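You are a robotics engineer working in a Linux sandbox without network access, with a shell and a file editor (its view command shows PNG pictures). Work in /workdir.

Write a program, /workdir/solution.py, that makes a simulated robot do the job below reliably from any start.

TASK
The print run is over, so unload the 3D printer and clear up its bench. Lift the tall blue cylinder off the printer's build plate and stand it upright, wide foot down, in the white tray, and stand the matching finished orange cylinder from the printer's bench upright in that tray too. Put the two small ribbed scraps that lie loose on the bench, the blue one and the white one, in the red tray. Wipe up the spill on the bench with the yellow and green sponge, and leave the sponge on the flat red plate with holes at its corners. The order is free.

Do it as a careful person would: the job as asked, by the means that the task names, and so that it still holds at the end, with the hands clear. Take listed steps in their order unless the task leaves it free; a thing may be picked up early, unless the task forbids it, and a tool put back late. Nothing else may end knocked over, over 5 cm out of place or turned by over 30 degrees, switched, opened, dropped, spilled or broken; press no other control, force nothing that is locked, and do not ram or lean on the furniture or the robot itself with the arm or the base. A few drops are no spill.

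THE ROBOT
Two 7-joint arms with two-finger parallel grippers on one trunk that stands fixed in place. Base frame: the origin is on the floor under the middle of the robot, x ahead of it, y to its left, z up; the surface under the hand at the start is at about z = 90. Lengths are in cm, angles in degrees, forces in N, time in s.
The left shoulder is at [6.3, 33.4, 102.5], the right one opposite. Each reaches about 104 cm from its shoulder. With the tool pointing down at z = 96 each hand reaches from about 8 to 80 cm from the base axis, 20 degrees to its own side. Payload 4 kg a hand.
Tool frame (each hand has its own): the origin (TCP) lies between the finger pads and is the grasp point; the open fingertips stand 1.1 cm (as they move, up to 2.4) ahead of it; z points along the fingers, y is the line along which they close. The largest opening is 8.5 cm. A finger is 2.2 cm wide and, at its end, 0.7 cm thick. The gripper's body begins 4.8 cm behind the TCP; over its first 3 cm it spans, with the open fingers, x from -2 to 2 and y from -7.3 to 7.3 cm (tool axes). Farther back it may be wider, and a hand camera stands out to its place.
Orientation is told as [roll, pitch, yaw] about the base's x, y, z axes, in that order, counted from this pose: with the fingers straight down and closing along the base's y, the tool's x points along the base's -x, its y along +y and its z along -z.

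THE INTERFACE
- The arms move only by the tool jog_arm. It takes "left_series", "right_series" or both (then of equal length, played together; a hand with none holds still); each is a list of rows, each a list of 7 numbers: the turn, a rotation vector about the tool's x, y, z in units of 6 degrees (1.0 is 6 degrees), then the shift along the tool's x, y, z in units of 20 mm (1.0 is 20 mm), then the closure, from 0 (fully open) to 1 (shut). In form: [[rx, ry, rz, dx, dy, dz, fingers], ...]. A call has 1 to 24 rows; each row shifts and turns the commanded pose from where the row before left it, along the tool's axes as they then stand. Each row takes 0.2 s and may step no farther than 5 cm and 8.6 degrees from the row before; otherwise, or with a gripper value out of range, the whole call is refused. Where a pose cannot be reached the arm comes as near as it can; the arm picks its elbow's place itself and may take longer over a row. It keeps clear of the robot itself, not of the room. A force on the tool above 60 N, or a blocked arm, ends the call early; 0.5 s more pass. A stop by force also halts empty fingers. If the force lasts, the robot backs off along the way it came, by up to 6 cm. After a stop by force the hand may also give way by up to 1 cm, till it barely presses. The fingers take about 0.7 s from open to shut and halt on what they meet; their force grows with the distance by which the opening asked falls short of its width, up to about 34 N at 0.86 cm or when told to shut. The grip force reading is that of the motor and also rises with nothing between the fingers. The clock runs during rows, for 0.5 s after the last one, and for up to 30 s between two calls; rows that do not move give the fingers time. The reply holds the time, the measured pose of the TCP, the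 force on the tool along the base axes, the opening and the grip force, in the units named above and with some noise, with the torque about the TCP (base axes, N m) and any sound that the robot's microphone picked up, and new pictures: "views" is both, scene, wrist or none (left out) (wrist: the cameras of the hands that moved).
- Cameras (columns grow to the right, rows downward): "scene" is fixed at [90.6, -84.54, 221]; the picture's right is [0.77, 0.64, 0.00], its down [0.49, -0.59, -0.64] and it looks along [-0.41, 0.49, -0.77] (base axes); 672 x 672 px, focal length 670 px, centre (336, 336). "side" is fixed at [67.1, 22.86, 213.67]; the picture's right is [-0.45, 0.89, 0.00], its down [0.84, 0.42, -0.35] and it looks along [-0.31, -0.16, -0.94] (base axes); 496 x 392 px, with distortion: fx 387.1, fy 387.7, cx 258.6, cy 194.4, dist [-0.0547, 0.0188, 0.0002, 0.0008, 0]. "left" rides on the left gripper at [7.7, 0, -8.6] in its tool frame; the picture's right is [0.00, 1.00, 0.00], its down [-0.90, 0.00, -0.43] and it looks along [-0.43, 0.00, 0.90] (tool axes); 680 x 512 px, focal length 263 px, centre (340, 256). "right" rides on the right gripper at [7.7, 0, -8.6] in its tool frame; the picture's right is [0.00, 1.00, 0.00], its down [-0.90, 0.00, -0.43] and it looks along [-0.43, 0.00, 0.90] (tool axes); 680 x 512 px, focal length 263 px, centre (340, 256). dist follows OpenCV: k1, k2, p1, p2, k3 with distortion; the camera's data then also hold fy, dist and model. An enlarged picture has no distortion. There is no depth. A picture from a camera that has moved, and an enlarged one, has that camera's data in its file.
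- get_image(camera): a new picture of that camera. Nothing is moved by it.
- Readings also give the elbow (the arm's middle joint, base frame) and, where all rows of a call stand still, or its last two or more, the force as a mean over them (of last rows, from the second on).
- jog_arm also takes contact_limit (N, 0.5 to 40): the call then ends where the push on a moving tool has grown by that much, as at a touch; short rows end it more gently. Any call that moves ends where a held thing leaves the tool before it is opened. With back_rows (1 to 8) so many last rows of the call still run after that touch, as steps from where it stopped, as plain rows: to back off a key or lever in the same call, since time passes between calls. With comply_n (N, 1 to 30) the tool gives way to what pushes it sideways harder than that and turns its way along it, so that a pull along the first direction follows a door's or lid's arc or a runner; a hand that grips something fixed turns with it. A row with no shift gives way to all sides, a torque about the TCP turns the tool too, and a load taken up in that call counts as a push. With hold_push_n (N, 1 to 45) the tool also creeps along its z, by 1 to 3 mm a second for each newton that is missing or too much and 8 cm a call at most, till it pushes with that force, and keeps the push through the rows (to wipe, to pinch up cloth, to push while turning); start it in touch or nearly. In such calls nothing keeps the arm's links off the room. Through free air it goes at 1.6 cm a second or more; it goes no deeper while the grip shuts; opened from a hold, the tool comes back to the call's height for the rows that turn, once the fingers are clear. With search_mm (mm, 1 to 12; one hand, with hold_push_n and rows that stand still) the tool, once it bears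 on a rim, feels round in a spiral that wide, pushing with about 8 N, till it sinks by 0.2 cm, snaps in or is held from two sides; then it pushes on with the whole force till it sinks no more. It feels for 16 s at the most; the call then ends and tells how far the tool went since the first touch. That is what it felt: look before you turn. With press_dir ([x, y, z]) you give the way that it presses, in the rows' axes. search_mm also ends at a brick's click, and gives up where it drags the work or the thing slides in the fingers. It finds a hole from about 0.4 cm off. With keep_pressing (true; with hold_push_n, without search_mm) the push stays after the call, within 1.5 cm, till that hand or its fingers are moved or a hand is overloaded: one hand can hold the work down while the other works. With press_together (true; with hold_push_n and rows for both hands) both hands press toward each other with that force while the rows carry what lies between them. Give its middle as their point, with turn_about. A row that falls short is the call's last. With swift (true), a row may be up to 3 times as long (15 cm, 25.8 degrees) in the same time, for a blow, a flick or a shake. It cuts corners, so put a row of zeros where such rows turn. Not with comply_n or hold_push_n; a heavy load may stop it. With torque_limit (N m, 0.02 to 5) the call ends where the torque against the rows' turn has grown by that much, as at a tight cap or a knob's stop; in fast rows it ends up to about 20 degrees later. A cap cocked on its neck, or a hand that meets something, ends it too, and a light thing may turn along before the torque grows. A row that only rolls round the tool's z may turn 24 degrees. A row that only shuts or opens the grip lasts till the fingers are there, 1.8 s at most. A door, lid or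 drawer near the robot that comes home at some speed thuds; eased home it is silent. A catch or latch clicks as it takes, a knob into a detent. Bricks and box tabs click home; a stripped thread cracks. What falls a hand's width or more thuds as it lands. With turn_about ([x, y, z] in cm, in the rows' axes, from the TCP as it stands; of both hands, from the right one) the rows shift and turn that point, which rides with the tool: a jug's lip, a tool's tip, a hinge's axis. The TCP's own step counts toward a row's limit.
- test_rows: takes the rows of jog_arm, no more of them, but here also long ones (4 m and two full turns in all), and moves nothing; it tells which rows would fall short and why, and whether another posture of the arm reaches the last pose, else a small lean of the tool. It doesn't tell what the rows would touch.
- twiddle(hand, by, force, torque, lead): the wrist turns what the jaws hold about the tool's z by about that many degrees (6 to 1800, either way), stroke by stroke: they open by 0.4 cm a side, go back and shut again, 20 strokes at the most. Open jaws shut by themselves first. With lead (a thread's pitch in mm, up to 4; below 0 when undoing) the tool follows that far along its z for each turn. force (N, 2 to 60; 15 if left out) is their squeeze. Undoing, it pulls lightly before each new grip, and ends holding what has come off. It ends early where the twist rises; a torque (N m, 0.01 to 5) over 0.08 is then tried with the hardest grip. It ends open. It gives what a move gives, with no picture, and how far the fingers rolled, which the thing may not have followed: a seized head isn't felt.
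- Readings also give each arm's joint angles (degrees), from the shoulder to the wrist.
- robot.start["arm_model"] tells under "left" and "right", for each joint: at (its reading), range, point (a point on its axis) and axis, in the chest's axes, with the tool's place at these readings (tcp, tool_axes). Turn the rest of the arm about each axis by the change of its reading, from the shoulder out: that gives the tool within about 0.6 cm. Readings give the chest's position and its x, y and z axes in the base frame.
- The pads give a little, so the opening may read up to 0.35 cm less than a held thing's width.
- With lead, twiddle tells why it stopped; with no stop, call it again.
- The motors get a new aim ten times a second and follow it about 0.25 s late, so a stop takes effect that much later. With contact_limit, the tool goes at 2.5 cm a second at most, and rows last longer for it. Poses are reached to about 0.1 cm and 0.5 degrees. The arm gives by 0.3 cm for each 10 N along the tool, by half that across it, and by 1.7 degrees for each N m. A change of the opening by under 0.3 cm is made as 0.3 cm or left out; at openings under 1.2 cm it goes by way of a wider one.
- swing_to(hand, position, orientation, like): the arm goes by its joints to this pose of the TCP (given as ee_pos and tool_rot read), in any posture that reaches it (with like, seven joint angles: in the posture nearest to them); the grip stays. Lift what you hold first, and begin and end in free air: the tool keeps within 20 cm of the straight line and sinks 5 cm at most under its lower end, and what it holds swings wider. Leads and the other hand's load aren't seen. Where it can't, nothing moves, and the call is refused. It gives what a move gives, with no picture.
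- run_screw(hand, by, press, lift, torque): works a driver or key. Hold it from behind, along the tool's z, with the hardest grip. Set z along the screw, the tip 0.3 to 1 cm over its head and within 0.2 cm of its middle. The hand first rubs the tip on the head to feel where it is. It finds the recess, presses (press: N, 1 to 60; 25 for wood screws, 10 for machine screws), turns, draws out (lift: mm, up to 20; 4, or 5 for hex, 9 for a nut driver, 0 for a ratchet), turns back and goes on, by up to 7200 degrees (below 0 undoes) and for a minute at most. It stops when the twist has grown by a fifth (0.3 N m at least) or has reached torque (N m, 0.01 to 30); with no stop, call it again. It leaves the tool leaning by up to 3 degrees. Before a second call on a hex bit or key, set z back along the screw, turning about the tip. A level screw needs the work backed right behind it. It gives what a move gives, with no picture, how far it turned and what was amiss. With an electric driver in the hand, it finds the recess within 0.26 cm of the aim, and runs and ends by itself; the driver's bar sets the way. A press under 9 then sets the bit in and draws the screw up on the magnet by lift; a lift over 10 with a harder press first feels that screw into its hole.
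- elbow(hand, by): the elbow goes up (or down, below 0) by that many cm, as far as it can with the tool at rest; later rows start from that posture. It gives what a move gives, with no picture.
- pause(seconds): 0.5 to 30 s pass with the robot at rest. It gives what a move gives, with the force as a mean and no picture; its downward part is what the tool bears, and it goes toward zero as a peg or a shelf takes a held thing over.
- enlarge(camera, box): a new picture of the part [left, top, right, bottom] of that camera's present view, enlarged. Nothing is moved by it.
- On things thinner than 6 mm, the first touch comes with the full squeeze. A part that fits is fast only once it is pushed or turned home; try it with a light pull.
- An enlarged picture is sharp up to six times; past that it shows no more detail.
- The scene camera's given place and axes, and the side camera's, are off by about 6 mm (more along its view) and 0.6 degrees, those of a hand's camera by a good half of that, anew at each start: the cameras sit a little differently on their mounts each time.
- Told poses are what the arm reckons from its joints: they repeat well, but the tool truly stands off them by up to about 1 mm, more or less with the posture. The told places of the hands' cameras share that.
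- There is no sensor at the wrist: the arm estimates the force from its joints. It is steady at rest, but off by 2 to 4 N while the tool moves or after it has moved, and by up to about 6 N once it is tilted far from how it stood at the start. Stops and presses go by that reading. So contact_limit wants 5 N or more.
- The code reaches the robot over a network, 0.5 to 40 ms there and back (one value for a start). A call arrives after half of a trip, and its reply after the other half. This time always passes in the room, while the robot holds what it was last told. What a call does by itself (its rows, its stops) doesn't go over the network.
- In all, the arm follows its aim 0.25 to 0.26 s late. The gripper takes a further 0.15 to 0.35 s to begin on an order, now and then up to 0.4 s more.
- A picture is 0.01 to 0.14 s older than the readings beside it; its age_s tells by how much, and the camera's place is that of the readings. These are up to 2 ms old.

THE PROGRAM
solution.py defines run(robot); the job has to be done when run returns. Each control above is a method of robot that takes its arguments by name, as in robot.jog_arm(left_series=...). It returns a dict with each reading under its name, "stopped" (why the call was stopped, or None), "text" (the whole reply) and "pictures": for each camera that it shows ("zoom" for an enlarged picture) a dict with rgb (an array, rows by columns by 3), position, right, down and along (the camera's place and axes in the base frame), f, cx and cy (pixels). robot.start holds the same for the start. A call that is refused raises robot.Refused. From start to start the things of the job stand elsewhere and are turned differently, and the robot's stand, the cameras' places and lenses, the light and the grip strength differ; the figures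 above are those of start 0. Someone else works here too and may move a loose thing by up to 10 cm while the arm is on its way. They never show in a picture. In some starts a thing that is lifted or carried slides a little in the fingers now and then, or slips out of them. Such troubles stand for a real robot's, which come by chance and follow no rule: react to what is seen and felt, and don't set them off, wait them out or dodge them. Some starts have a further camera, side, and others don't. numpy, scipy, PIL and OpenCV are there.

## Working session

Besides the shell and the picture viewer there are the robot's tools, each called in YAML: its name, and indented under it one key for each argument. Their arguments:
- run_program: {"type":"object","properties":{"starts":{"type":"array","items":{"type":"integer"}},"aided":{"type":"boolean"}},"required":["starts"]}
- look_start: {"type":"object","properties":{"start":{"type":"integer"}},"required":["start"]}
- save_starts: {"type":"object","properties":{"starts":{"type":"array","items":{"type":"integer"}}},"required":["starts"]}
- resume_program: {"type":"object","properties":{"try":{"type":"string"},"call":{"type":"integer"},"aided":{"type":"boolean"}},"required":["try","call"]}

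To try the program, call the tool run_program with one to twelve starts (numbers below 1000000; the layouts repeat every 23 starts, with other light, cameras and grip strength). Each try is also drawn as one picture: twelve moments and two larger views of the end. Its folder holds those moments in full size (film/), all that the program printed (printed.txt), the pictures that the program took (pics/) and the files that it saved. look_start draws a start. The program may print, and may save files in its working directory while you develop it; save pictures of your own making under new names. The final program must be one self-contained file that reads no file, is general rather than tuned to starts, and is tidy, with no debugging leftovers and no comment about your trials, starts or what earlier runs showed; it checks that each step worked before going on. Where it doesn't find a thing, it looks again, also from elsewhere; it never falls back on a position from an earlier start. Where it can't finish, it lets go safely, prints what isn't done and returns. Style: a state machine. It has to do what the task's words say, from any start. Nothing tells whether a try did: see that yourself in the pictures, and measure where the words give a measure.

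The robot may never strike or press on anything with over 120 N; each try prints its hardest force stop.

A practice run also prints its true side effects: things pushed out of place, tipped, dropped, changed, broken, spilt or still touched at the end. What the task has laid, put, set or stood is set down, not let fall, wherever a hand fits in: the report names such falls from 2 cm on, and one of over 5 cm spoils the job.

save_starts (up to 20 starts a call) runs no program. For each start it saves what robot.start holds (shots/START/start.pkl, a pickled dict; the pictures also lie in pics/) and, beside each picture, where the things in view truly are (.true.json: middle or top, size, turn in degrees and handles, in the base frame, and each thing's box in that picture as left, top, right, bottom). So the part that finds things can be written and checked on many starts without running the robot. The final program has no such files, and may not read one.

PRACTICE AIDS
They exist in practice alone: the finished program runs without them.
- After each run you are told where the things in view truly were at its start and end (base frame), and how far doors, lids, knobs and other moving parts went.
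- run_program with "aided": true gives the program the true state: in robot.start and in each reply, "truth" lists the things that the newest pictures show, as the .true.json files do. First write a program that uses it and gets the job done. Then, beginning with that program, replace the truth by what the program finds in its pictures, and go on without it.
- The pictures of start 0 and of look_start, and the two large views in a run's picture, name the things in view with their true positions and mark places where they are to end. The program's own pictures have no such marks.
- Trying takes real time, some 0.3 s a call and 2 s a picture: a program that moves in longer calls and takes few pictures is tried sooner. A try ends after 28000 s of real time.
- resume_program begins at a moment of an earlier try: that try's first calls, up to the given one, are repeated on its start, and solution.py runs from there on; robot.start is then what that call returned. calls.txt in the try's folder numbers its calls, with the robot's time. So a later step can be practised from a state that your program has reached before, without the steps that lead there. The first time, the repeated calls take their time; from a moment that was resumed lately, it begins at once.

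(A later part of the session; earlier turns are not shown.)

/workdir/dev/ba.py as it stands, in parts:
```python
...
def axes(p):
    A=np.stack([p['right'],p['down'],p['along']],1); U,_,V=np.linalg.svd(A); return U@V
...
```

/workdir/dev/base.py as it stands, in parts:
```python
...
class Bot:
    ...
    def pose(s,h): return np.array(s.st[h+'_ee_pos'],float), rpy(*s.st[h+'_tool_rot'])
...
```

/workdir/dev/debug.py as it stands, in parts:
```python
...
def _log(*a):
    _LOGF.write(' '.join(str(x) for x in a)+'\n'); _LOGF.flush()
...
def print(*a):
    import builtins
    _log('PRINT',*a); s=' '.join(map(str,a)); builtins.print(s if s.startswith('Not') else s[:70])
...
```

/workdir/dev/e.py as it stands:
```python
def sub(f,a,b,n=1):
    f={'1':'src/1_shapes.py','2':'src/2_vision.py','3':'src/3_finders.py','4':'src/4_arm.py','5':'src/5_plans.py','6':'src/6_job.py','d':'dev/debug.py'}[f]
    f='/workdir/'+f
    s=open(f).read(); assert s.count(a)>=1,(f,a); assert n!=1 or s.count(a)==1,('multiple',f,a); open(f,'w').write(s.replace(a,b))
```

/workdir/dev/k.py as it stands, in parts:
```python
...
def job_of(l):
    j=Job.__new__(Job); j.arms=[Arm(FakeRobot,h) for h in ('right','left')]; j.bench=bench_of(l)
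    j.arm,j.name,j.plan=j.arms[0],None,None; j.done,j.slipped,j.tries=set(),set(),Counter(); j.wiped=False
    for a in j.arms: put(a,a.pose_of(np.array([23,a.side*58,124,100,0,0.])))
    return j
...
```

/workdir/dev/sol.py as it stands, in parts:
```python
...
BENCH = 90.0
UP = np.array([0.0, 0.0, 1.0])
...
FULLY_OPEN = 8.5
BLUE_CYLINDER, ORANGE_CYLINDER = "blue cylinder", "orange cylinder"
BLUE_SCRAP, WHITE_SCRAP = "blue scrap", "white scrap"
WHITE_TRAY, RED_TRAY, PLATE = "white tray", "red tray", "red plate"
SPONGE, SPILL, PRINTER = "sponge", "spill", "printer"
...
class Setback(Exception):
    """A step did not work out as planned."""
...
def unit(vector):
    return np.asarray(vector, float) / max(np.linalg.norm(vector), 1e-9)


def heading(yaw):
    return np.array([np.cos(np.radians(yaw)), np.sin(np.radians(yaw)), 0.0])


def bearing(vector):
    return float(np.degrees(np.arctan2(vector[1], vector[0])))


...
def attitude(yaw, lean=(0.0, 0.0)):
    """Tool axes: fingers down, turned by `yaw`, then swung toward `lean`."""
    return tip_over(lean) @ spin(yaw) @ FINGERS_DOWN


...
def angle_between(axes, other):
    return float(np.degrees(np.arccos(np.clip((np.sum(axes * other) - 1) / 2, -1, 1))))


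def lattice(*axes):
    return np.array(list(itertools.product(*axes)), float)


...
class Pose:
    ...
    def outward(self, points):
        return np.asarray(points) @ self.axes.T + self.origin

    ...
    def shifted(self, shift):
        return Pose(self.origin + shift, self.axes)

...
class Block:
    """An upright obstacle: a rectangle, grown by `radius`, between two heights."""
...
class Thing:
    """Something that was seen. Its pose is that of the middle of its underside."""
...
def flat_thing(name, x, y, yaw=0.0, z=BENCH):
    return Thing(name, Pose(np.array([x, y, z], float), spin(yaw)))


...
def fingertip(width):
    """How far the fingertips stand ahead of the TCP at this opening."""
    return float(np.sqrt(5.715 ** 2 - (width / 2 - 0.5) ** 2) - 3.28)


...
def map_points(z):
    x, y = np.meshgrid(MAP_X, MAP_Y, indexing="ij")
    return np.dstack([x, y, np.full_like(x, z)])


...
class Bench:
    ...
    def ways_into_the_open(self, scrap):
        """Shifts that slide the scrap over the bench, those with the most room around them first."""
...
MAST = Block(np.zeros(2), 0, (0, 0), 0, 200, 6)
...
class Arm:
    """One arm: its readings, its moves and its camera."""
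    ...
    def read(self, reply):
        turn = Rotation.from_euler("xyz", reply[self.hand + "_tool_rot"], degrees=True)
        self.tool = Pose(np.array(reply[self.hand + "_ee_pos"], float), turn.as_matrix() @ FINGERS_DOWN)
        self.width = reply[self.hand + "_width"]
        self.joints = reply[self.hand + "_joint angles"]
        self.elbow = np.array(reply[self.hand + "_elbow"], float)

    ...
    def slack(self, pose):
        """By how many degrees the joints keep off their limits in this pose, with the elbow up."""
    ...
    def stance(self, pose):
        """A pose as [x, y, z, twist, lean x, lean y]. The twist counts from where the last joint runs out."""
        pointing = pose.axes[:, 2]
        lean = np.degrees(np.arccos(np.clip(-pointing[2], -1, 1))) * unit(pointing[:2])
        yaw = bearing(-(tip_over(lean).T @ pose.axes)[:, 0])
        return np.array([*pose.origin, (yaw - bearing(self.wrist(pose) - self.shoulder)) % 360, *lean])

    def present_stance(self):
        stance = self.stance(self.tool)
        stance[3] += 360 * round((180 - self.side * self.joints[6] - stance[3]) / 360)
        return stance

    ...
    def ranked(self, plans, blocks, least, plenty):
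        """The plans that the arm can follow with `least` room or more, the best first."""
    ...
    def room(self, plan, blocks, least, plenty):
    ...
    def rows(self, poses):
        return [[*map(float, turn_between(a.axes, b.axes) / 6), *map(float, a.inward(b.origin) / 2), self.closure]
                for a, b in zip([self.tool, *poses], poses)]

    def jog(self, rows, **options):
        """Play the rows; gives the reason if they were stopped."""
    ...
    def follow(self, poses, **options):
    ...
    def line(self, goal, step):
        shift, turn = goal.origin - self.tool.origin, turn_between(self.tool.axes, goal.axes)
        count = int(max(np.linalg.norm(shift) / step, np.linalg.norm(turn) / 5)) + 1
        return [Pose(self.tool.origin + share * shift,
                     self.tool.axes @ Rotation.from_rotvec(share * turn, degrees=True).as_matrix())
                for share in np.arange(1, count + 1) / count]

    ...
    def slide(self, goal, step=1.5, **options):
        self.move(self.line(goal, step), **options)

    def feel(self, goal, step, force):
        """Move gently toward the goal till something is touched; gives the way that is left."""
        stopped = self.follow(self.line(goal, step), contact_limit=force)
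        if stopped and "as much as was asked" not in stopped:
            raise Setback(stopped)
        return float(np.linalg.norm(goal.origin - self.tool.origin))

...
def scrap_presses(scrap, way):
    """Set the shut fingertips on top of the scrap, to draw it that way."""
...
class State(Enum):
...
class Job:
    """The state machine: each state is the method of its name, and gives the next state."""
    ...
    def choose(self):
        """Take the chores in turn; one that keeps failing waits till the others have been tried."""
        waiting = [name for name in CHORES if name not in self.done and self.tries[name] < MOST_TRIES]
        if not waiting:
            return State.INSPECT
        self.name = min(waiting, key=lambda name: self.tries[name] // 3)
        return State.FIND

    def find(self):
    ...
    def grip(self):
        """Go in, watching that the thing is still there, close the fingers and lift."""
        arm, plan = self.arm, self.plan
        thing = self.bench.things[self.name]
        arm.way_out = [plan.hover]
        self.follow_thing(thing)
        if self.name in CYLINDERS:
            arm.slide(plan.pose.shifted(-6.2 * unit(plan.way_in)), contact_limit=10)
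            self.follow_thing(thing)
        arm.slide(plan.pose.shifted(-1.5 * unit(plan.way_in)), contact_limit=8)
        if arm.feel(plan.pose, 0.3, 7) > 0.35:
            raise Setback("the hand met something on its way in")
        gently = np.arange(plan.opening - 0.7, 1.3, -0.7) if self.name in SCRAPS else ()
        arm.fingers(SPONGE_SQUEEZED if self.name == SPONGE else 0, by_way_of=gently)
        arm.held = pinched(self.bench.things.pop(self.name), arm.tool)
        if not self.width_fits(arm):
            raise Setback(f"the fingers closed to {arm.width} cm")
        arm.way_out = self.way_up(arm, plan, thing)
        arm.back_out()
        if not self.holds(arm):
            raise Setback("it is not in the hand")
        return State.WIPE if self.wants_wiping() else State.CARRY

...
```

```bash
cd /workdir && for f in $(grep -l "DRAW_OUT" runs/*/log.txt); do echo "#### $f"; grep -E -A 9 "== DRAW_OUT" $f | grep -E "DRAW_OUT|feel|SETBACK|stop" | cut -c1-150; grep -E "find (blue|white) scrap" $f | cut -c1-60 | head -9 | awk '{printf "%s %s %s %s | ", $2,$4,$5,$6}'; echo; done 2>/dev/null | head -150
```

```text
#### runs/020_start17/log.txt
== DRAW_OUT blue scrap call 64 cpu 6
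!! SETBACK there is no clear way to grasp it or to draw it out
== DRAW_OUT blue scrap call 70 cpu 14
!! SETBACK there is no clear way to grasp it or to draw it out
== DRAW_OUT blue scrap call 76 cpu 22
  stop row 10 (left hand): the force on the tool changed by as much as  [60.1   6.44 93.38] w 0.0
  feel left 0.35 [60.1   6.44 93.38]
!! SETBACK the arm fell short
blue [60.99 7.04 90. | white [ 28.97 -21.73 | white [ 28.92 -21.66 | white [ 28.89 -21.62 | white [41.59 21.17 90.38] | blue [61.3 7.04 90. | blue [61.2 7.07 90. | blue [61.05 7.02 90. | blue [57.96 5.83 90. | 
#### runs/020_start3/log.txt
== DRAW_OUT blue scrap call 84 cpu 7
  stop row 10 (left hand): the force on the tool changed by as much as  [58.3  16.21 93.33] w 0.0
  feel left 0.47 [58.3  16.21 93.33]
blue [58.25 15.84 90. | white [ 42.8 -46.76 | white [ 42.81 -46.67 | white [ 42.84 -46.65 | white [ 38.78 -52.53 | white [ 38.83 -52.59 | white [ 38.83 -52.66 | white [48.6 13.2 90.38] | blue [57.86 15.91 90. | 
#### runs/021_start40/log.txt
== DRAW_OUT blue scrap call 61 cpu 8
  stop row 10 (left hand): the force on the tool changed by as much as  [60.07  6.6  93.15] w 0.0
  feel left 0.3 [60.07  6.6  93.15]
blue [61.4 7.28 90. | white [ 29.08 -21.8 | white [ 28.99 -21.72 | white [ 29.13 -21.6 | white [42.47 22.66 90.38] | blue [61.17 6.82 90. | blue [55.06 5.12 90. | blue [54.99 5.37 90. | blue [47.2 23.82 90.38] | 
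#### runs/022_start17/log.txt
== DRAW_OUT blue scrap call 64 cpu 7
  stop row 11 (left hand): the force on the tool changed by as much as  [60.15  6.8  93.19] w 0.0
  feel left 0.35 [60.15  6.8  93.19]
blue [61.07 7. 90. | white [ 28.96 -21.79 | white [ 28.91 -21.71 | white [ 29.03 -21.68 | white [42.31 21.12 90.38] | blue [61.21 7.04 90. | blue [55.06 5.28 90. | blue [54.84 5.4 90. | blue [47.84 24.35 90.38] | 
#### runs/023_start23/log.txt
== DRAW_OUT blue scrap call 131 cpu 10
  stop row 10 (left hand): the force on the tool changed by as much as  [46.99  4.01 93.28] w 0.0
  feel left 0.47 [46.99  4.01 93.28]
blue [ 45.96 -19.79 | white [ 34.02 -52.24 | white [ 34.06 -52.18 | white [ 34.09 -52.34 | white [ 33.98 -52.26 | white [ 34.03 -52.13 | white [ 37.96 -47.82 | white [ 38.02 -47.77 | white [ 38.03 -47.85 | 
#### runs/023_start26/log.txt
== DRAW_OUT blue scrap call 88 cpu 9
  stop row 11 (left hand): the force on the tool changed by as much as  [58.17 15.95 93.31] w 0.0
  feel left 0.43 [58.17 15.95 93.31]
blue [57.77 15.84 90. | white [ 42.84 -46.94 | white [ 42.84 -46.76 | white [ 42.83 -46.8 | white [46.2 -8.95 90. | white [46.11 -8.75 90. | white [48.78 13.41 90.38] | blue [58.12 16.02 90. | blue [58.08 22.79 90. | 
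#### runs/024_start107/log.txt
== DRAW_OUT blue scrap call 65 cpu 7
!! SETBACK there is no clear way to grasp it or to draw it out
blue [65.08 -4.08 90. | white [ 53.7 -37.42 | white [ 53.41 -37.63 | white [ 53.6 -37.72 | white [46.69 23.17 90.38] | blue [65.71 -4.1 90. | blue [65.37 -3.97 90. | blue [65.26 -3.99 90. | blue [49.54 27.28 90.38] | 
#### runs/024_start109/log.txt
== DRAW_OUT blue scrap call 61 cpu 7
  stop row 11 (left hand): the force on the tool changed by as much as  [59.94  6.59 93.23] w 0.0
  feel left 0.41 [59.94  6.59 93.23]
blue [61.13 6.94 90. | white [ 29.07 -21.46 | white [ 29. -21.69 | white [ 29.17 -21.72 | white [42.43 21.29 90.38] | blue [61.19 6.84 90. | blue [54.52 4.51 90. | blue [54.46 4.73 90. | blue [47.64 24. 90.38] | 
#### runs/029_start201/log.txt
== DRAW_OUT blue scrap call 84 cpu 8
  stop row 10 (left hand): the force on the tool changed by as much as  [60.06  6.73 93.24] w 0.0
  feel left 0.39 [60.06  6.73 93.24]
blue [61.42 7.08 90. | white [ 29.18 -21.59 | white [ 28.94 -21.81 | white [ 29.06 -21.67 | white [ 28.89 -21.53 | white [ 28.83 -21.53 | white [43.62 22.7 90.38] | blue [61.18 6.96 90. | blue [55.21 5.07 90. | 
#### runs/029_start210/log.txt
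== DRAW_OUT blue scrap call 60 cpu 7
  feel left 0.13 [57.96 16.01 92.86]
blue [57.87 16.13 90. | white [ 42.65 -46.82 | white [ 42.71 -46.69 | white [ 42.81 -46.65 | white [48.4 13.47 90.38] | blue [57.76 15.95 90. | blue [58.88 24.7 90. | blue [58.71 24.36 90. | blue [46.39 18.75 90.38] | 
#### runs/030_start201/log.txt
== DRAW_OUT blue scrap call 61 cpu 7
  stop row 10 (left hand): the force on the tool changed by as much as  [60.1   6.69 93.25] w 0.0
  feel left 0.4 [60.1   6.69 93.25]
blue [61.37 7.28 90. | white [ 29.1 -21.61 | white [ 28.88 -21.82 | white [ 29.05 -21.67 | white [43.43 22.7 90.38] | blue [61.22 6.91 90. | blue [55.37 5. 90. | blue [55.15 5.14 90. | blue [49.14 21.79 90.38] | 
#### runs/033_start224/log.txt
== DRAW_OUT blue scrap call 85 cpu 9
  stop row 10 (left hand): the force on the tool changed by as much as  [60.07  6.73 93.26] w 0.0
  feel left 0.42 [60.07  6.73 93.26]
!! SETBACK the arm fell short
blue [61.34 7.3 90. | white [ 28.8 -21.48 | white [ 28.92 -21.7 | white [ 29.15 -21.64 | white [ 28.65 -28.32 | white [ 28.7 -28.35 | white [ 28.61 -28.38 | white [41.47 19.75 90.38] | blue [61.25 6.97 90. | 
#### runs/038_start302/log.txt
== DRAW_OUT blue scrap call 85 cpu 9
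  stop row 11 (left hand): the force on the tool changed by as much as  [57.9  15.91 93.32] w 0.0
  feel left 0.44 [57.9  15.91 93.32]
blue [57.89 16. 90. | white [ 42.68 -46.64 | white [ 42.75 -46.75 | white [ 42.84 -46.71 | white [ 34.45 -52.28 | white [ 34.46 -52.13 | white [ 34.48 -52.24 | white [48.56 13.39 90.38] | blue [57.81 15.93 90. | 
#### runs/039_start314/log.txt
== DRAW_OUT blue scrap call 65 cpu 7
  stop row 10 (right hand): the force on the tool changed by as much as [64.43 -3.86 93.08] w 0.0
  feel left 0.12 [64.43 -3.86 93.08]
!! SETBACK the arm fell short
== DRAW_OUT blue scrap call 87 cpu 11
!! SETBACK there is no clear way to grasp it or to draw it out
== DRAW_OUT blue scrap call 95 cpu 19
  feel left 0.19 [64.6  -3.6  93.22]
!! SETBACK the arm fell short
blue [65.13 -4.07 90. | white [ 53.36 -37.77 | white [ 53.59 -37.77 | white [ 53.65 -37.74 | white [49.11 25.59 90.38] | blue [65.59 -3.86 90. | blue [66.31 -3.67 90. | blue [66.09 -3.56 90. | blue [66.37 -3.88 90. | 
#### runs/039_start316/log.txt
== DRAW_OUT blue scrap call 60 cpu 7
  feel left 0.41 [60.12  6.99 93.26]
blue [61.32 7.17 90. | white [ 28.84 -21.75 | white [ 28.91 -21.66 | white [ 29.08 -21.69 | white [41.71 19.98 90.38] | blue [61.24 7.22 90. | blue [55.11 5.39 90. | blue [54.87 5.35 90. | blue [45.88 24.35 90.38] | 
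```

```bash
cd /workdir && for d in runs/*; do s=${d##*start}; s=${s%%_*}; if [[ $s =~ ^[0-9]+$ ]]; then l=$((s%23)); if [ $l = 15 ] || [ $l = 17 ]; then echo "$d L$l: $(grep -A3 '== REACH blue scrap' $d/log.txt 2>/dev/null| grep -E 'grasp|DRAW' | cut -c1-110 | head -2 | tr '\n' ';')"; fi; fi; done
```

```text
runs/008_start63 L17: 
runs/012_start17 L17: !! SETBACK there is no clear way to grasp it;PRINT reach (blue scrap): there is no clear way to grasp it;
runs/013_start17 L17: 
runs/014_start15 L15:   grasp left [64.42 -4.24 92.78 38.22 20.    0.  ] open 4.44 room 0.42 17.5s;  grasp left [ 47.61  22.53  92.96 114.73   0.     0.  ] open 4.67 room 0.88 4.0s;
runs/014_start17 L17:   grasp left [60.08  6.62 93.   35.53 20.    9.  ] open 3.98 room 0.35 25.2s;  grasp left [60.17  6.74 93.   35.37 20.    9.  ] open 3.72 room 0.26 22.1s;
runs/016_start15 L15: 
runs/018_start17 L17: 
runs/019_start17 L17: 
runs/020_start17 L17: == DRAW_OUT blue scrap call 64 cpu 6;!! SETBACK there is no clear way to grasp it or to draw it out;
runs/021_start40 L17: == DRAW_OUT blue scrap call 61 cpu 8;  grasp right [ 55.06   5.13  92.58 291.64   0.     0.  ] open 4.0 room 0.89 7.0s;
runs/022_start17 L17: == DRAW_OUT blue scrap call 64 cpu 7;  grasp right [ 55.06   5.28  92.58 281.54   0.     0.  ] open 4.0 room 1.06 6.1s;
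runs/024_start107 L15: == DRAW_OUT blue scrap call 65 cpu 7;!! SETBACK there is no clear way to grasp it or to draw it out;
runs/024_start109 L17: == DRAW_OUT blue scrap call 61 cpu 7;  grasp right [ 54.52   4.51  92.58 271.82   0.     0.  ] open 4.0 room 2.23 7.4s;
runs/028_start130 L15:   grasp left [64.51 -4.1  92.84 38.26 20.    0.  ] open 4.41 room 0.77 3.2s;
runs/029_start201 L17: == DRAW_OUT blue scrap call 84 cpu 8;  grasp right [ 55.2    5.05  92.64 311.79   0.     0.  ] open 4.22 room 0.78 4.2s;
runs/030_start201 L17: == DRAW_OUT blue scrap call 61 cpu 7;  grasp right [ 55.37   5.    92.64 281.92   0.     0.  ] open 4.0 room 1.06 3.0s;
runs/033_start222 L15:   grasp left [64.51 -4.14 92.84 38.16 20.    0.  ] open 4.54 room 0.33 2.8s;
runs/033_start224 L17: == DRAW_OUT blue scrap call 85 cpu 9;  grasp left [ 55.43   5.27  92.64 319.81   0.     0.  ] open 4.19 room 1.49 4.3s;
runs/039_start314 L15: == DRAW_OUT blue scrap call 65 cpu 7;== DRAW_OUT blue scrap call 87 cpu 11;
runs/039_start316 L17: == DRAW_OUT blue scrap call 60 cpu 7;  grasp left [ 55.1    5.39  92.64 319.89   0.     0.  ] open 4.18 room 1.64 4.8s;
```

```bash
cd /workdir && cat dev/hook.py dev/hook_elbow.py; cat dev/build.py; cat > dev/hook_drag.py <<'E'
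def run(robot):
    import builtins
    arm=Arm(robot,'right'); arm.closure=1.0
    builtins.print(arm.tool.origin,arm.present_stance())
    way=np.array([-7.,0,0]); way_in=5*arm.tool.axes[:,2]
    r=robot.jog_arm(right_series=arm.rows(arm.line(arm.tool.shifted(way),0.5)),hold_push_n=5); arm.read(r)
    builtins.print(r['text'][:900])
    goal=arm.tool.shifted(-way_in)
    r=robot.jog_arm(right_series=arm.rows(arm.line(goal,1.5))); arm.read(r)
    builtins.print(r['text'][:900]); builtins.print(goal.origin,arm.tool.origin,angle_between(goal.axes,arm.tool.axes))
E
python3 dev/build.py x dev/debug.py dev/hook_drag.py
```

```text
_sv=Job.survey
def _survey(self):
    r=_sv(self); self.bench.note_drop(flat_thing(WHITE_SCRAP,39.09,4.22,0)); self.slipped.add(WHITE_SCRAP)
    self.done|={SPONGE,BLUE_CYLINDER,ORANGE_CYLINDER,BLUE_SCRAP}; self.wiped=True; return r
Job.survey=_survey
Job.inspect=lambda self: State.FINISH
_init=Job.__init__
def _i(self,robot):
    _init(self,robot)
    for a in self.arms:
        a.closure=1.0; a.fingers(FULLY_OPEN)
    self.first_views={}
Job.__init__=_i
def _survey(self):
    b=self.bench; T=b.things
    T[PRINTER]=flat_thing(PRINTER,88.05,7.74,0,0); T[RED_TRAY]=flat_thing(RED_TRAY,50.07,15.54,-61); T[PLATE]=flat_thing(PLATE,45.3,32.64,161)
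    T[SPONGE]=flat_thing(SPONGE,45.35,32.62,160,91.8); T[WHITE_TRAY]=flat_thing(WHITE_TRAY,32.05,-16.74,90); T[BLUE_CYLINDER]=flat_thing(BLUE_CYLINDER,33.71,-22.22,0,90.38)
    g=map_points(BENCH); b.bare=(g[...,0]>25)&(g[...,0]<66)
    b.clutter=[Block(np.array([60,-32.]),0,(3,2),90,96.5,.2)]
    a=self.arms[0]; a.mount=Pose(np.array([-0.373,0.166,1.174]),np.eye(3)); self.arms[1].mount=Pose(np.array([-0.512,0.152,-0.106]),np.eye(3))
    self.arms[1].closure=1-self.arms[1].width/FULLY_OPEN
    a.closure=1.0
    cyl=fallen_cylinder(ORANGE_CYLINDER,47.16,-35.21,218)
    a.held=pinched(cyl,a.pose_of(np.array([38.54,-41.98,92.88,274.35,35.27,27.95])))
    self.name=ORANGE_CYLINDER; self.done|={SPONGE,BLUE_CYLINDER,WHITE_SCRAP,BLUE_SCRAP}; self.wiped=True
    _log('joints',a.joints,a.elbow,a.tool.origin)
    return State.CARRY if a.sag<10 else State.RECOVER
Job.survey=_survey
Job.inspect=lambda self: State.FINISH
import glob,sys
parts=[open(f).read() for f in sorted(glob.glob('/workdir/src/[0-9]*.py'))]
code=''.join(parts).rstrip()+'\n'
open('/workdir/dev/sol.py','w').write(code)
if len(sys.argv)>1:
    for extra in sys.argv[2:]: code+='\n\n'+open(extra).read()
    open('/workdir/solution.py','w').write(code)
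```

resume_program:
  try: "039_start314"
  call: 73

```text
start 314: the program ran to its end; ended at 133 s after 2 calls; force stops 0; side effects: sponge was laid on the spill, not wiped over it; picture: runs/040_start314/film.png
truly, at the start (base frame, cm): blue cylinder middle [88.3, 12.7, 106.1], turned -92.0 degrees; finished parts tray top [39.5, -11.8, 90.3], turned 155.0 degrees; printed cylinder middle [38.6, -48.5, 96.8], turned -79.0 degrees; support scrap middle [65.6, -4.1, 90.5], turned -101.0 degrees; scrap tray middle [48.0, 27.0, 91.7], turned 94.0 degrees; support scrap middle [53.5, -37.9, 90.5], turned 53.0 degrees; sponge middle [31.3, 46.9, 91.6]; printed base plate middle [51.0, 55.7, 90.9], turned 22.0 degrees; open glue pot middle [57.0, 43.5, 90.9], turned -90.0 degrees; memory stick middle [60.0, -29.2, 93.0], turned -90.0 degrees; memory stick middle [60.0, -25.8, 93.0], turned -90.0 degrees; support scrap middle [51.1, 31.3, 90.9], turned -156.0 degrees; stick rack middle [60.0, -27.5, 90.7], turned -90.0 degrees; sanding block middle [60.5, 69.0, 91.5], turned -32.0 degrees; printer purge button middle [66.9, -18.5, 105.2], slid to -0.0 (shut 0.0, open 0.2); support scrap middle [44.2, 26.2, 90.9], turned 158.0 degrees
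truly, at the end (base frame, cm): blue cylinder middle [88.3, 12.7, 106.1], turned -92.0 degrees; finished parts tray top [39.5, -11.8, 90.3], turned 155.0 degrees; printed cylinder middle [38.6, -48.5, 96.8], turned -79.0 degrees; support scrap middle [66.3, -4.0, 90.5], turned -97.0 degrees; scrap tray middle [48.0, 27.0, 91.7], turned 94.0 degrees; support scrap middle [49.2, 25.7, 90.9], turned 100.0 degrees; sponge middle [31.3, 46.9, 91.6]; printed base plate middle [51.0, 55.7, 90.9], turned 22.0 degrees; printer power switch middle [66.7, -12.8, 95.9], turned to 12.0 degrees (shut -12.0, open 12.0); printer home button middle [66.9, -12.1, 102.4], slid to -0.0 (shut 0.0, open 0.2); printer print button middle [66.9, -12.1, 105.2], slid to -0.0 (shut 0.0, open 0.2); printer heat button middle [66.9, -15.3, 105.2], slid to -0.0 (shut 0.0, open 0.2); finished parts tray middle [39.5, -11.8, 91.5], turned 155.0 degrees; printer purge button middle [66.9, -18.5, 105.2], slid to -0.0 (shut 0.0, open 0.2); memory stick middle [60.0, -25.8, 93.0], turned -90.0 degrees; stick rack middle [60.0, -27.5, 90.7], turned -90.0 degrees
truly, parts that move: printer purge button slides from 0 (shut) to 2 (open) mm: -0 at the start, -0 to -0 on the way, -0 at the end; printer heat button slides from 0 (shut) to 2 (open) mm: -0 at the start, -0 to -0 on the way, -0 at the end; printer print button slides from 0 (shut) to 2 (open) mm: -0 at the start, -0 to -0 on the way, -0 at the end; printer home button slides from 0 (shut) to 2 (open) mm: -0 at the start, -0 to -0 on the way, -0 at the end; cable chain slides from 0 (shut) to 52 (open) mm: 0 at the start, 0 to 0 on the way, 0 at the end; printer gantry slides from 0 (shut) to 162 (open) mm: 0 at the start, 0 to 0 on the way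, 0 at the end; printer unload button slides from 0 (shut) to 2 (open) mm: -0 at the start, -0 to -0 on the way, -0 at the end; printer power switch turns from -12 (shut) to 12 (open) degrees: 12 at the start, 12 to 12 on the way, 12 at the end
[64.43 -3.86 93.1 ] [ 64.43  -3.86  93.1  326.92  24.3    0.  ]
time: 132.1
left_ee_pos: [23.17, 57.93, 124.09]
left_tool_rot: [0.0, 0.3, -108.9]
left_contact_force: [0.9, 1.0, 1.4]
left_moment: [-0.14, 0.1, -0.02]
left_width: 8.51
left_finger_force: 0.1
left_joint angles: [16.2, -2.5, 69.3, 71.4, 2.6, 109.2, -17.2]
left_elbow: [5.11, 34.21, 144.5]
right_ee_pos: [58.74, -3.86, 92.66]
right_tool_rot: [0.5, -25.6, -0.3]
right_contact_force: [8.3, -2.3, 11.8]
right_moment: [0.3, -0.19, 0.15]
right_width: 0.0
right_finger_force: 32.3
right_joint angles: [56.8, 35.0, 32.8, 91.8, -8.5, 35.5, 153.2]
right_elbow: [19.9, -12.91, 136.72]
right joints allow a turn about the tool's z of: [360.0, -70.0]
chest position: [-0.0, 0.0, 102.5]
chest axes: [[1.0, 0.0, 0.0001], [0.0, 1.0, 0.0], [-0.0001, 0.0, 1.0]]
time: 133.4
left_ee_pos: [23.18, 57.93, 124.09]
left_tool_rot: [-0.1, 0.3, -108.9]
left_contact_force: [1.0, 1.1, 1.4]
left_moment: [-0.16, 0.11, 0.0]
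left_width: 8.51
left_finger_force: 0.1
left_joint angles: [16.2, -2.4, 69.3, 71.4, 2.6, 109.2, -17.2]
left_elbow: [5.11, 34.21, 144.5]
right_ee_pos: [56.1, -3.79, 96.17]
right_tool_rot: [0.3, -24.0, -0.2]
right_contact_force: [-0.1, -2.0, -2.6]
right_moment: [0.27, -0.15, 0.0]
right_width: 0.0
right_finger_force: 31.9
right_joint angles: [59.4, 30.4, 33.5, 91.4, -5.5, 41.7, 150.7]
right_elbow: [17.6, -14.71, 138.6]
right joints allow a turn about the tool's z of: [360.0, -70.0]
chest position: [-0.0, 0.0, 102.5]
chest axes: [[1.0, 0.0, 0.0], [0.0, 1.0, 0.0], [0.0, 0.0, 1.0]]
[56.68 -3.86 97.22] [56.1  -3.79 96.17] 1.6103472028924402
```

```bash
cd /workdir/dev && cat e.py && cp -r ../src src_039 && python3 - <<'E'
from e import sub
sub('4','''        self.way_out, self.failures = [], []
''','''        self.way_out, self.failures = [], []
        self.pressing = False
''')
sub('4','''            stopped = self.jog(self.rows(part), **options)
            if stopped:
                return stopped
            leeway = 2.5 if "hold_push_n" in options else 1.0
''','''            leeway = 2.5 if self.pressing or "hold_push_n" in options else 1.0
            self.pressing = "hold_push_n" in options
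            stopped = self.jog(self.rows(part), **options)
            if stopped:
                return stopped
''')
sub('5','''    for yaw, pitch, roll in itertools.product(range(0, 360, 15), (0, 12, -12, 24, -24), (0, 12, -12, 24, -24)):
        axes = attitude(yaw, pitch * heading(yaw) + roll * heading(yaw + 90))
        turned = tips @ axes.T
        lowest = turned[turned[:, 2] < turned[:, 2].min() + 0.05].mean(0)
        for offset, way_in in itertools.product((0, 0.35, 0.7, 1.0), (5 * axes[:, 2], -5 * UP)):
''','''    for yaw, pitch, roll in itertools.product(range(0, 360, 15), range(-24, 25, 12), range(-48, 49, 12)):
        axes = attitude(yaw, pitch * heading(yaw) + roll * heading(yaw + 90))
        turned = tips @ axes.T
        lowest = turned[turned[:, 2] < turned[:, 2].min() + 0.05].mean(0)
        for offset, way_in in itertools.product((0, 0.35, 0.7, 1.0), (5 * axes[:, 2], -5 * UP)):
''')
E
cat > t20.py <<'E'
from k import *
for lay,dx in ((15,0),(15,0.24),(15,0.9),(17,0),(17,0.3),(17,0.8),(3,0),(3,0.3)):
    j=job_of(lay); b=j.bench; n=BLUE_SCRAP
    s=b.things[n]; P=b.things[PRINTER].pose.origin
    sh=np.array([dx,0,0]); s=Thing(n,s.pose.shifted(sh),s.outline+sh); b.things[n]=s
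    blocks=b.blocks(n)+[MAST]
    ways=b.ways_into_the_open(s)[:3]
    print(lay,dx,n,s.pose.origin,s.pose.origin-P,round(s.yaw),[round(bearing(w)) for w in ways])
    for way in ways[:1]:
      for least in (0.15,-0.05):
        for a in j.arms:
            t=time.time()
            for p in itertools.islice(a.ranked(scrap_presses(s,way),blocks,least,0.8),3):
                tips=p.pose.outward(lattice((-1,0,1),(-.6,0,.6),[fingertip(0)])); low=tips[tips[:,2]<tips[:,2].min()+.05].mean(0)
                print('   ',least,a.hand,a.stance(p.pose),'off',round(np.linalg.norm((low-s.middle)[:2]),2),'room',round(a.room(p,blocks,-1,2),2),'cost',round(p.cost,1),'slack',round(a.slack(p.pose)),f'{time.time()-t:.1f}s')
E
python3 t20.py
```

```text
def sub(f,a,b,n=1):
    f={'1':'src/1_shapes.py','2':'src/2_vision.py','3':'src/3_finders.py','4':'src/4_arm.py','5':'src/5_plans.py','6':'src/6_job.py','d':'dev/debug.py'}[f]
    f='/workdir/'+f
    s=open(f).read(); assert s.count(a)>=1,(f,a); assert n!=1 or s.count(a)==1,('multiple',f,a); open(f,'w').write(s.replace(a,b))
15 0 blue scrap [65.6 -4.1 90. ] [-22.7 -16.8  90. ] -101 [180, 165, -165]
    0.15 right [ 63.79  -4.59  93.09 225.1   48.   -12.  ] off 0.35 room 0.85 cost 4.2 slack 28 1.2s
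    0.15 right [ 63.79  -4.59  93.09 225.1   48.   -12.  ] off 0.35 room 0.85 cost 4.2 slack 28 1.2s
    0.15 right [63.86 -4.1  92.96 49.68 48.   -0.  ] off 0.35 room 0.86 cost 4.2 slack 13 1.2s
    0.15 left [ 63.86  -4.1   92.96 137.38  48.    -0.  ] off 0.35 room 0.86 cost 3.7 slack 20 0.8s
    0.15 left [ 63.86  -4.1   92.96 137.38  48.    -0.  ] off 0.35 room 0.86 cost 3.7 slack 20 0.8s
    0.15 left [ 63.97  -4.1   93.2  133.58  36.    -0.  ] off 0.7 room 0.83 cost 3.9 slack 24 0.9s
    -0.05 right [ 63.79  -4.59  93.09 225.1   48.   -12.  ] off 0.35 room 0.85 cost 4.2 slack 28 1.3s
    -0.05 right [ 63.79  -4.59  93.09 225.1   48.   -12.  ] off 0.35 room 0.85 cost 4.2 slack 28 1.3s
    -0.05 right [63.86 -4.1  92.96 49.68 48.   -0.  ] off 0.35 room 0.86 cost 4.2 slack 13 1.3s
    -0.05 left [ 63.86  -4.1   92.96 137.38  48.    -0.  ] off 0.35 room 0.86 cost 3.7 slack 20 0.8s
    -0.05 left [ 63.86  -4.1   92.96 137.38  48.    -0.  ] off 0.35 room 0.86 cost 3.7 slack 20 0.8s
    -0.05 left [ 63.97  -4.1   93.2  133.58  36.    -0.  ] off 0.7 room 0.83 cost 3.9 slack 24 0.9s
15 0.24 blue scrap [65.84 -4.1  90.  ] [-22.46 -16.8   90.  ] -101 [180, 165, -165]
    0.15 right [ 64.03  -4.59  93.09 225.29  48.   -12.  ] off 0.35 room 0.61 cost 5.1 slack 28 1.5s
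    0.15 right [64.1  -4.1  92.96 49.87 48.   -0.  ] off 0.35 room 0.62 cost 5.1 slack 13 1.5s
    0.15 right [ 64.03  -4.59  93.09 225.29  48.   -12.  ] off 0.35 room 0.61 cost 5.1 slack 28 1.5s
    0.15 left [ 64.1   -4.1   92.96 137.19  48.    -0.  ] off 0.35 room 0.62 cost 4.6 slack 20 1.1s
    0.15 left [ 64.1   -4.1   92.96 137.19  48.    -0.  ] off 0.35 room 0.62 cost 4.6 slack 20 1.1s
    0.15 left [ 63.75  -4.1   92.96 137.47  48.    -0.  ] off 0.7 room 0.97 cost 4.8 slack 20 1.1s
    -0.05 right [ 64.03  -4.59  93.09 225.29  48.   -12.  ] off 0.35 room 0.61 cost 5.1 slack 28 1.5s
    -0.05 right [64.1  -4.1  92.96 49.87 48.   -0.  ] off 0.35 room 0.62 cost 5.1 slack 13 1.5s
    -0.05 right [ 64.03  -4.59  93.09 225.29  48.   -12.  ] off 0.35 room 0.61 cost 5.1 slack 28 1.5s
    -0.05 left [ 64.1   -4.1   92.96 137.19  48.    -0.  ] off 0.35 room 0.62 cost 4.6 slack 20 1.1s
    -0.05 left [ 64.1   -4.1   92.96 137.19  48.    -0.  ] off 0.35 room 0.62 cost 4.6 slack 20 1.1s
    -0.05 left [ 63.75  -4.1   92.96 137.47  48.    -0.  ] off 0.7 room 0.97 cost 4.8 slack 20 1.2s
15 0.9 blue scrap [66.5 -4.1 90. ] [-21.8 -16.8  90. ] -101 [180, 165, -165]
    0.15 right [ 64.34  -4.59  93.09 225.55  48.   -12.  ] off 0.7 room 0.3 cost 7.8 slack 28 1.8s
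    0.15 right [ 64.34  -4.59  93.09 225.55  48.   -12.  ] off 0.7 room 0.3 cost 7.8 slack 28 1.8s
    0.15 right [64.41 -4.1  92.96 50.12 48.   -0.  ] off 0.7 room 0.31 cost 7.8 slack 12 1.8s
    0.15 left [ 64.41  -4.1   92.96 136.93  48.    -0.  ] off 0.7 room 0.31 cost 7.3 slack 20 1.4s
    0.15 left [ 64.41  -4.1   92.96 136.93  48.    -0.  ] off 0.7 room 0.31 cost 7.3 slack 20 1.4s
    0.15 left [ 64.11  -4.1   92.96 137.18  48.    -0.  ] off 1.0 room 0.61 cost 7.3 slack 20 1.4s
    -0.05 right [ 64.34  -4.59  93.09 225.55  48.   -12.  ] off 0.7 room 0.3 cost 7.8 slack 28 1.8s
    -0.05 right [ 64.34  -4.59  93.09 225.55  48.   -12.  ] off 0.7 room 0.3 cost 7.8 slack 28 1.8s
    -0.05 right [64.41 -4.1  92.96 50.12 48.   -0.  ] off 0.7 room 0.31 cost 7.8 slack 12 1.8s
    -0.05 left [ 64.41  -4.1   92.96 136.93  48.    -0.  ] off 0.7 room 0.31 cost 7.3 slack 20 1.4s
    -0.05 left [ 64.41  -4.1   92.96 136.93  48.    -0.  ] off 0.7 room 0.31 cost 7.3 slack 20 1.4s
    -0.05 left [ 64.11  -4.1   92.96 137.18  48.    -0.  ] off 1.0 room 0.61 cost 7.3 slack 20 1.4s
17 0 blue scrap [61.3  7.1 90. ] [-22.  -10.6  90. ] 140 [-165, -150, 180]
    0.15 right [ 59.57   7.01  92.96 216.82  48.    -0.  ] off 0.35 room 0.75 cost 4.1 slack 24 1.0s
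    0.15 right [ 59.57   7.01  92.96 216.82  48.    -0.  ] off 0.35 room 0.75 cost 4.1 slack 24 1.0s
    0.15 right [ 59.69   6.92  93.2  221.1   36.    -0.  ] off 0.7 room 0.71 cost 4.6 slack 26 1.2s
    0.15 left [ 59.57   7.01  92.96 131.15  48.    -0.  ] off 0.35 room 0.75 cost 4.2 slack 14 1.4s
    0.15 left [ 59.57   7.01  92.96 131.15  48.    -0.  ] off 0.35 room 0.75 cost 4.2 slack 14 1.4s
    0.15 left [ 59.5    7.49  93.09 136.19  48.    12.  ] off 0.35 room 0.74 cost 4.2 slack 27 1.4s
    -0.05 right [ 59.57   7.01  92.96 216.82  48.    -0.  ] off 0.35 room 0.75 cost 4.1 slack 24 1.0s
    -0.05 right [ 59.57   7.01  92.96 216.82  48.    -0.  ] off 0.35 room 0.75 cost 4.1 slack 24 1.0s
    -0.05 right [ 59.69   6.92  93.2  221.1   36.    -0.  ] off 0.7 room 0.71 cost 4.6 slack 26 1.3s
    -0.05 left [ 59.57   7.01  92.96 131.15  48.    -0.  ] off 0.35 room 0.75 cost 4.2 slack 14 1.4s
    -0.05 left [ 59.57   7.01  92.96 131.15  48.    -0.  ] off 0.35 room 0.75 cost 4.2 slack 14 1.5s
    -0.05 left [ 59.5    7.49  93.09 136.19  48.    12.  ] off 0.35 room 0.74 cost 4.2 slack 27 1.5s
17 0.3 blue scrap [61.6  7.1 90. ] [-21.7 -10.6  90. ] 140 [-165, -150, 180]
    0.15 right [ 59.53   6.92  92.96 216.85  48.    -0.  ] off 0.7 room 0.78 cost 5.0 slack 24 1.2s
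    0.15 right [ 59.53   6.92  92.96 216.85  48.    -0.  ] off 0.7 room 0.78 cost 5.0 slack 24 1.2s
    0.15 right [ 59.87   7.01  92.96 217.09  48.    -0.  ] off 0.35 room 0.45 cost 5.6 slack 24 1.4s
    0.15 left [ 59.53   6.92  92.96 131.28  48.    -0.  ] off 0.7 room 0.78 cost 5.1 slack 14 1.7s
    0.15 left [ 59.53   6.92  92.96 131.28  48.    -0.  ] off 0.7 room 0.78 cost 5.1 slack 14 1.7s
    0.15 left [ 59.46   7.4   93.09 136.31  48.    12.  ] off 0.7 room 0.78 cost 5.1 slack 27 1.7s
    -0.05 right [ 59.53   6.92  92.96 216.85  48.    -0.  ] off 0.7 room 0.78 cost 5.0 slack 24 1.3s
    -0.05 right [ 59.53   6.92  92.96 216.85  48.    -0.  ] off 0.7 room 0.78 cost 5.0 slack 24 1.3s
    -0.05 right [ 59.87   7.01  92.96 217.09  48.    -0.  ] off 0.35 room 0.45 cost 5.6 slack 24 1.5s
    -0.05 left [ 59.53   6.92  92.96 131.28  48.    -0.  ] off 0.7 room 0.78 cost 5.1 slack 14 1.8s
    -0.05 left [ 59.53   6.92  92.96 131.28  48.    -0.  ] off 0.7 room 0.78 cost 5.1 slack 14 1.8s
    -0.05 left [ 59.46   7.4   93.09 136.31  48.    12.  ] off 0.7 room 0.78 cost 5.1 slack 27 1.8s
17 0.8 blue scrap [62.1  7.1 90. ] [-21.2 -10.6  90. ] 140 [-165, 180, -150]
    0.15 right [ 60.03   6.92  92.96 217.3   48.    -0.  ] off 0.7 room 0.28 cost 7.5 slack 24 1.5s
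    0.15 right [ 60.03   6.92  92.96 217.3   48.    -0.  ] off 0.7 room 0.28 cost 7.5 slack 24 1.5s
    0.15 right [ 59.74   6.84  92.96 217.09  48.    -0.  ] off 1.0 room 0.57 cost 7.6 slack 24 1.6s
    0.15 left [ 60.03   6.92  92.96 130.82  48.    -0.  ] off 0.7 room 0.28 cost 7.6 slack 14 2.1s
    0.15 left [ 60.03   6.92  92.96 130.82  48.    -0.  ] off 0.7 room 0.28 cost 7.6 slack 14 2.1s
    0.15 left [ 59.96   7.4   93.09 135.84  48.    12.  ] off 0.7 room 0.28 cost 7.6 slack 27 2.1s
    -0.05 right [ 60.03   6.92  92.96 217.3   48.    -0.  ] off 0.7 room 0.28 cost 7.5 slack 24 1.6s
    -0.05 right [ 60.03   6.92  92.96 217.3   48.    -0.  ] off 0.7 room 0.28 cost 7.5 slack 24 1.6s
    -0.05 right [ 59.74   6.84  92.96 217.09  48.    -0.  ] off 1.0 room 0.57 cost 7.6 slack 24 1.6s
    -0.05 left [ 60.03   6.92  92.96 130.82  48.    -0.  ] off 0.7 room 0.28 cost 7.6 slack 14 2.1s
    -0.05 left [ 60.03   6.92  92.96 130.82  48.    -0.  ] off 0.7 room 0.28 cost 7.6 slack 14 2.1s
    -0.05 left [ 59.96   7.4   93.09 135.84  48.    12.  ] off 0.7 room 0.28 cost 7.6 slack 27 2.1s
3 0 blue scrap [57.9 16.1 90. ] [-25.4   8.4  90. ] -19 [75, 90, 105]
    0.15 right [57.99 16.1  93.39 42.42 12.   -0.  ] off 0.0 room 0.97 cost 1.8 slack 10 0.2s
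    0.15 right [58.06 16.91 93.54 45.91 12.   12.  ] off 0.35 room 0.77 cost 1.8 slack 33 0.2s
    0.15 right [58.06 16.91 93.54 45.91 12.   12.  ] off 0.35 room 0.77 cost 1.9 slack 33 0.2s
    0.15 left [ 57.99  16.1   93.39 110.99  12.    -0.  ] off 0.0 room 0.97 cost 0.8 slack 35 0.2s
    0.15 left [ 57.99  16.1   93.39 110.99  12.    -0.  ] off 0.0 room 0.97 cost 0.8 slack 35 0.2s
    0.15 left [ 57.88  16.17  93.51 111.07   6.21 -23.18] off 0.0 room 0.85 cost 0.8 slack 38 0.2s
    -0.05 right [57.99 16.1  93.39 42.42 12.   -0.  ] off 0.0 room 0.97 cost 1.8 slack 10 0.2s
    -0.05 right [58.06 16.91 93.54 45.91 12.   12.  ] off 0.35 room 0.77 cost 1.8 slack 33 0.2s
    -0.05 right [58.06 16.91 93.54 45.91 12.   12.  ] off 0.35 room 0.77 cost 1.9 slack 33 0.2s
    -0.05 left [ 57.99  16.1   93.39 110.99  12.    -0.  ] off 0.0 room 0.97 cost 0.8 slack 35 0.2s
    -0.05 left [ 57.99  16.1   93.39 110.99  12.    -0.  ] off 0.0 room 0.97 cost 0.8 slack 35 0.2s
    -0.05 left [ 57.88  16.17  93.51 111.07   6.21 -23.18] off 0.0 room 0.85 cost 0.8 slack 38 0.2s
3 0.3 blue scrap [58.2 16.1 90. ] [-25.1   8.4  90. ] -19 [90, 75, 105]
    0.15 right [58.27 16.92 93.54 46.04 12.   12.  ] off 0.35 room 0.78 cost 1.8 slack 32 0.2s
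    0.15 right [58.29 16.1  93.39 42.6  12.   -0.  ] off 0.0 room 0.97 cost 1.8 slack 9 0.2s
    0.15 right [58.27 16.92 93.54 46.04 12.   12.  ] off 0.35 room 0.78 cost 1.9 slack 32 0.2s
    0.15 left [ 58.29  16.1   93.39 110.86  12.    -0.  ] off 0.0 room 0.97 cost 0.8 slack 35 0.2s
    0.15 left [ 58.29  16.1   93.39 110.86  12.    -0.  ] off 0.0 room 0.97 cost 0.8 slack 35 0.2s
    0.15 left [ 58.32  15.99  93.47 117.6    3.11 -11.59] off 0.35 room 0.74 cost 1.1 slack 44 0.2s
    -0.05 right [58.27 16.92 93.54 46.04 12.   12.  ] off 0.35 room 0.78 cost 1.8 slack 32 0.2s
    -0.05 right [58.29 16.1  93.39 42.6  12.   -0.  ] off 0.0 room 0.97 cost 1.8 slack 9 0.2s
    -0.05 right [58.27 16.92 93.54 46.04 12.   12.  ] off 0.35 room 0.78 cost 1.9 slack 32 0.2s
    -0.05 left [ 58.29  16.1   93.39 110.86  12.    -0.  ] off 0.0 room 0.97 cost 0.8 slack 35 0.2s
    -0.05 left [ 58.29  16.1   93.39 110.86  12.    -0.  ] off 0.0 room 0.97 cost 0.8 slack 35 0.2s
    -0.05 left [ 58.32  15.99  93.47 117.6    3.11 -11.59] off 0.35 room 0.74 cost 1.1 slack 44 0.3s
```

```bash
cd /workdir && cat > dev/hook_drag.py <<'E'
def _survey(self):
    b=self.bench; T=b.things
    T[PRINTER]=flat_thing(PRINTER,88.06,12.79,0,0); T[RED_TRAY]=flat_thing(RED_TRAY,47.85,26.86,94); T[PLATE]=flat_thing(PLATE,51.09,55.65,22)
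    T[SPONGE]=flat_thing(SPONGE,31.3,46.84,169); T[WHITE_TRAY]=flat_thing(WHITE_TRAY,39.29,-11.84,155); T[ORANGE_CYLINDER]=flat_thing(ORANGE_CYLINDER,38.5,-48.4,0)
    T[BLUE_SCRAP]=flat_thing(BLUE_SCRAP,65.6,-3.9,70)
    g=map_points(BENCH); b.bare=(g[...,0]>25)&(g[...,0]<66)
    b.clutter=[Block(np.array([60,-28.]),0,(3,2),90,96.5,.2)]
    self.arms[0].mount=Pose(np.array([-0.11,-0.38,0.27]),np.eye(3)); self.arms[1].mount=Pose(np.array([0.12,0.12,-0.37]),np.eye(3))
    for a in self.arms: a.closure=1-a.width/FULLY_OPEN
    self.arm=self.arms[1]
    self.done|={SPONGE,BLUE_CYLINDER,WHITE_SCRAP,ORANGE_CYLINDER}; self.wiped=True
    return State.CHOOSE
Job.survey=_survey
Job.inspect=lambda self: State.FINISH
_init=Job.__init__
def _i(self,robot):
    _init(self,robot); self.first_views={}
Job.__init__=_i
_rd=Arm.read
def _read(self,reply):
    _rd(self,reply)
    if self.width<0.3: _log('     F',self.hand,self.tool.origin,reply[self.hand+'_contact_force'])
Arm.read=_read
E
cd dev && python3 - <<'E'
from e import sub
sub('6','''        arm.way_out = [plan.hover]
        arm.slide(plan.pose.shifted(-1.0 * unit(plan.way_in)), contact_limit=8)
        if arm.feel(plan.pose.shifted(-0.5 * UP), 0.15, 5) > 1.0:
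            raise Setback("the hand met something on its way in")
        arm.follow(arm.line(arm.tool.shifted(way), 0.5), hold_push_n=5)
''','''        arm.way_out = [plan.hover]
        arm.slide(plan.pose.shifted(0.7 * UP), contact_limit=8)
        if arm.feel(plan.pose.shifted(-0.5 * UP), 0.12, 5) > 1.0:
            raise Setback("the hand met something on its way in")
        arm.follow(arm.line(arm.tool.shifted(way), 0.5), hold_push_n=7, press_dir=(-UP @ arm.tool.axes).tolist())
''')
sub('6','''        return State.FIND
        raise''','''        return State.FIND
        raise''') if 0 else None
E
cd ..; python3 dev/build.py x dev/debug.py dev/hook_drag.py
```

```text
(no output)
```

resume_program:
  try: "039_start314"
  call: 65

```text
start 314: the program ran to its end; ended at 123 s after 38 calls; force stops 0; side effects: sponge was laid on the spill, not wiped over it; picture: runs/041_start314/film.png
truly, at the start (base frame, cm): blue cylinder middle [88.3, 12.7, 106.1], turned -92.0 degrees; finished parts tray top [39.5, -11.8, 90.3], turned 155.0 degrees; printed cylinder middle [38.6, -48.5, 96.8], turned -79.0 degrees; support scrap middle [65.6, -4.1, 90.5], turned -101.0 degrees; scrap tray middle [48.0, 27.0, 91.7], turned 94.0 degrees; support scrap middle [53.5, -37.9, 90.5], turned 53.0 degrees; sponge middle [31.3, 46.9, 91.6]; printed base plate middle [51.0, 55.7, 90.9], turned 22.0 degrees; open glue pot middle [57.0, 43.5, 90.9], turned -90.0 degrees; memory stick middle [60.0, -29.2, 93.0], turned -90.0 degrees; memory stick middle [60.0, -25.8, 93.0], turned -90.0 degrees; support scrap middle [51.1, 31.3, 90.9], turned -156.0 degrees; stick rack middle [60.0, -27.5, 90.7], turned -90.0 degrees; sanding block middle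 [60.5, 69.0, 91.5], turned -32.0 degrees; printer purge button middle [66.9, -18.5, 105.2], slid to -0.0 (shut 0.0, open 0.2); support scrap middle [44.2, 26.2, 90.9], turned 158.0 degrees
truly, at the end (base frame, cm): blue cylinder middle [88.3, 12.7, 106.1], turned -92.0 degrees; finished parts tray top [39.5, -11.8, 90.3], turned 155.0 degrees; printed cylinder middle [38.6, -48.5, 96.8], turned -79.0 degrees; support scrap middle [65.6, -4.1, 90.5], turned -101.0 degrees; scrap tray middle [48.0, 27.0, 91.7], turned 94.0 degrees; support scrap middle [49.2, 25.7, 90.9], turned 100.0 degrees; sponge middle [31.3, 46.9, 91.6]; printed base plate middle [51.0, 55.7, 90.9], turned 22.0 degrees; printer print button middle [66.9, -12.1, 105.2], slid to -0.0 (shut 0.0, open 0.2); printer home button middle [66.9, -12.1, 102.4], slid to -0.0 (shut 0.0, open 0.2); printer unload button middle [66.9, -12.1, 99.7], slid to -0.0 (shut 0.0, open 0.2); printer heat button middle [66.9, -15.3, 105.2], slid to -0.0 (shut 0.0, open 0.2); printer bed out button middle [66.9, -15.3, 102.4], slid to -0.0 (shut 0.0, open 0.2); printer load button middle [66.9, -15.3, 99.7], slid to -0.0 (shut 0.0, open 0.2); printer power switch middle [66.7, -12.8, 95.9], turned to 12.0 degrees (shut -12.0, open 12.0); printer purge button middle [66.9, -18.5, 105.2], slid to -0.0 (shut 0.0, open 0.2)
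truly, parts that move: printer purge button slides from 0 (shut) to 2 (open) mm: -0 at the start, -0 to -0 on the way, -0 at the end; printer heat button slides from 0 (shut) to 2 (open) mm: -0 at the start, -0 to -0 on the way, -0 at the end; printer print button slides from 0 (shut) to 2 (open) mm: -0 at the start, -0 to -0 on the way, -0 at the end; printer home button slides from 0 (shut) to 2 (open) mm: -0 at the start, -0 to -0 on the way, -0 at the end; cable chain slides from 0 (shut) to 52 (open) mm: 0 at the start, 0 to 0 on the way, 0 at the end; printer gantry slides from 0 (shut) to 162 (open) mm: 0 at the start, 0 to 0 on the way, 0 at the end; printer unload button slides from 0 (shut) to 2 (open) mm: -0 at the start, -0 to -0 on the way, -0 at the end; printer power switch turns from -12 (shut) to 12 (open) degrees: 12 at the start, 12 to 12 on the way, 12 at the end
find (blue scrap): the move was refused: -0.0011764705882353343 is not
find (blue scrap): the move was refused: -0.0011764705882353343 is not
find (blue scrap): the move was refused: -0.0011764705882353343 is not
find (blue scrap): the move was refused: -0.0011764705882353343 is not
find (blue scrap): the move was refused: -0.0011764705882353343 is not
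find (blue scrap): the move was refused: -0.0011764705882353343 is not
find (blue scrap): the move was refused: -0.0011764705882353343 is not
find (blue scrap): the move was refused: -0.0011764705882353343 is not
find (blue scrap): the move was refused: -0.0011764705882353343 is not
finish (blue scrap): the move was refused: -0.0011764705882353343 is n
Not done: the blue scrap is not in the red tray.
```

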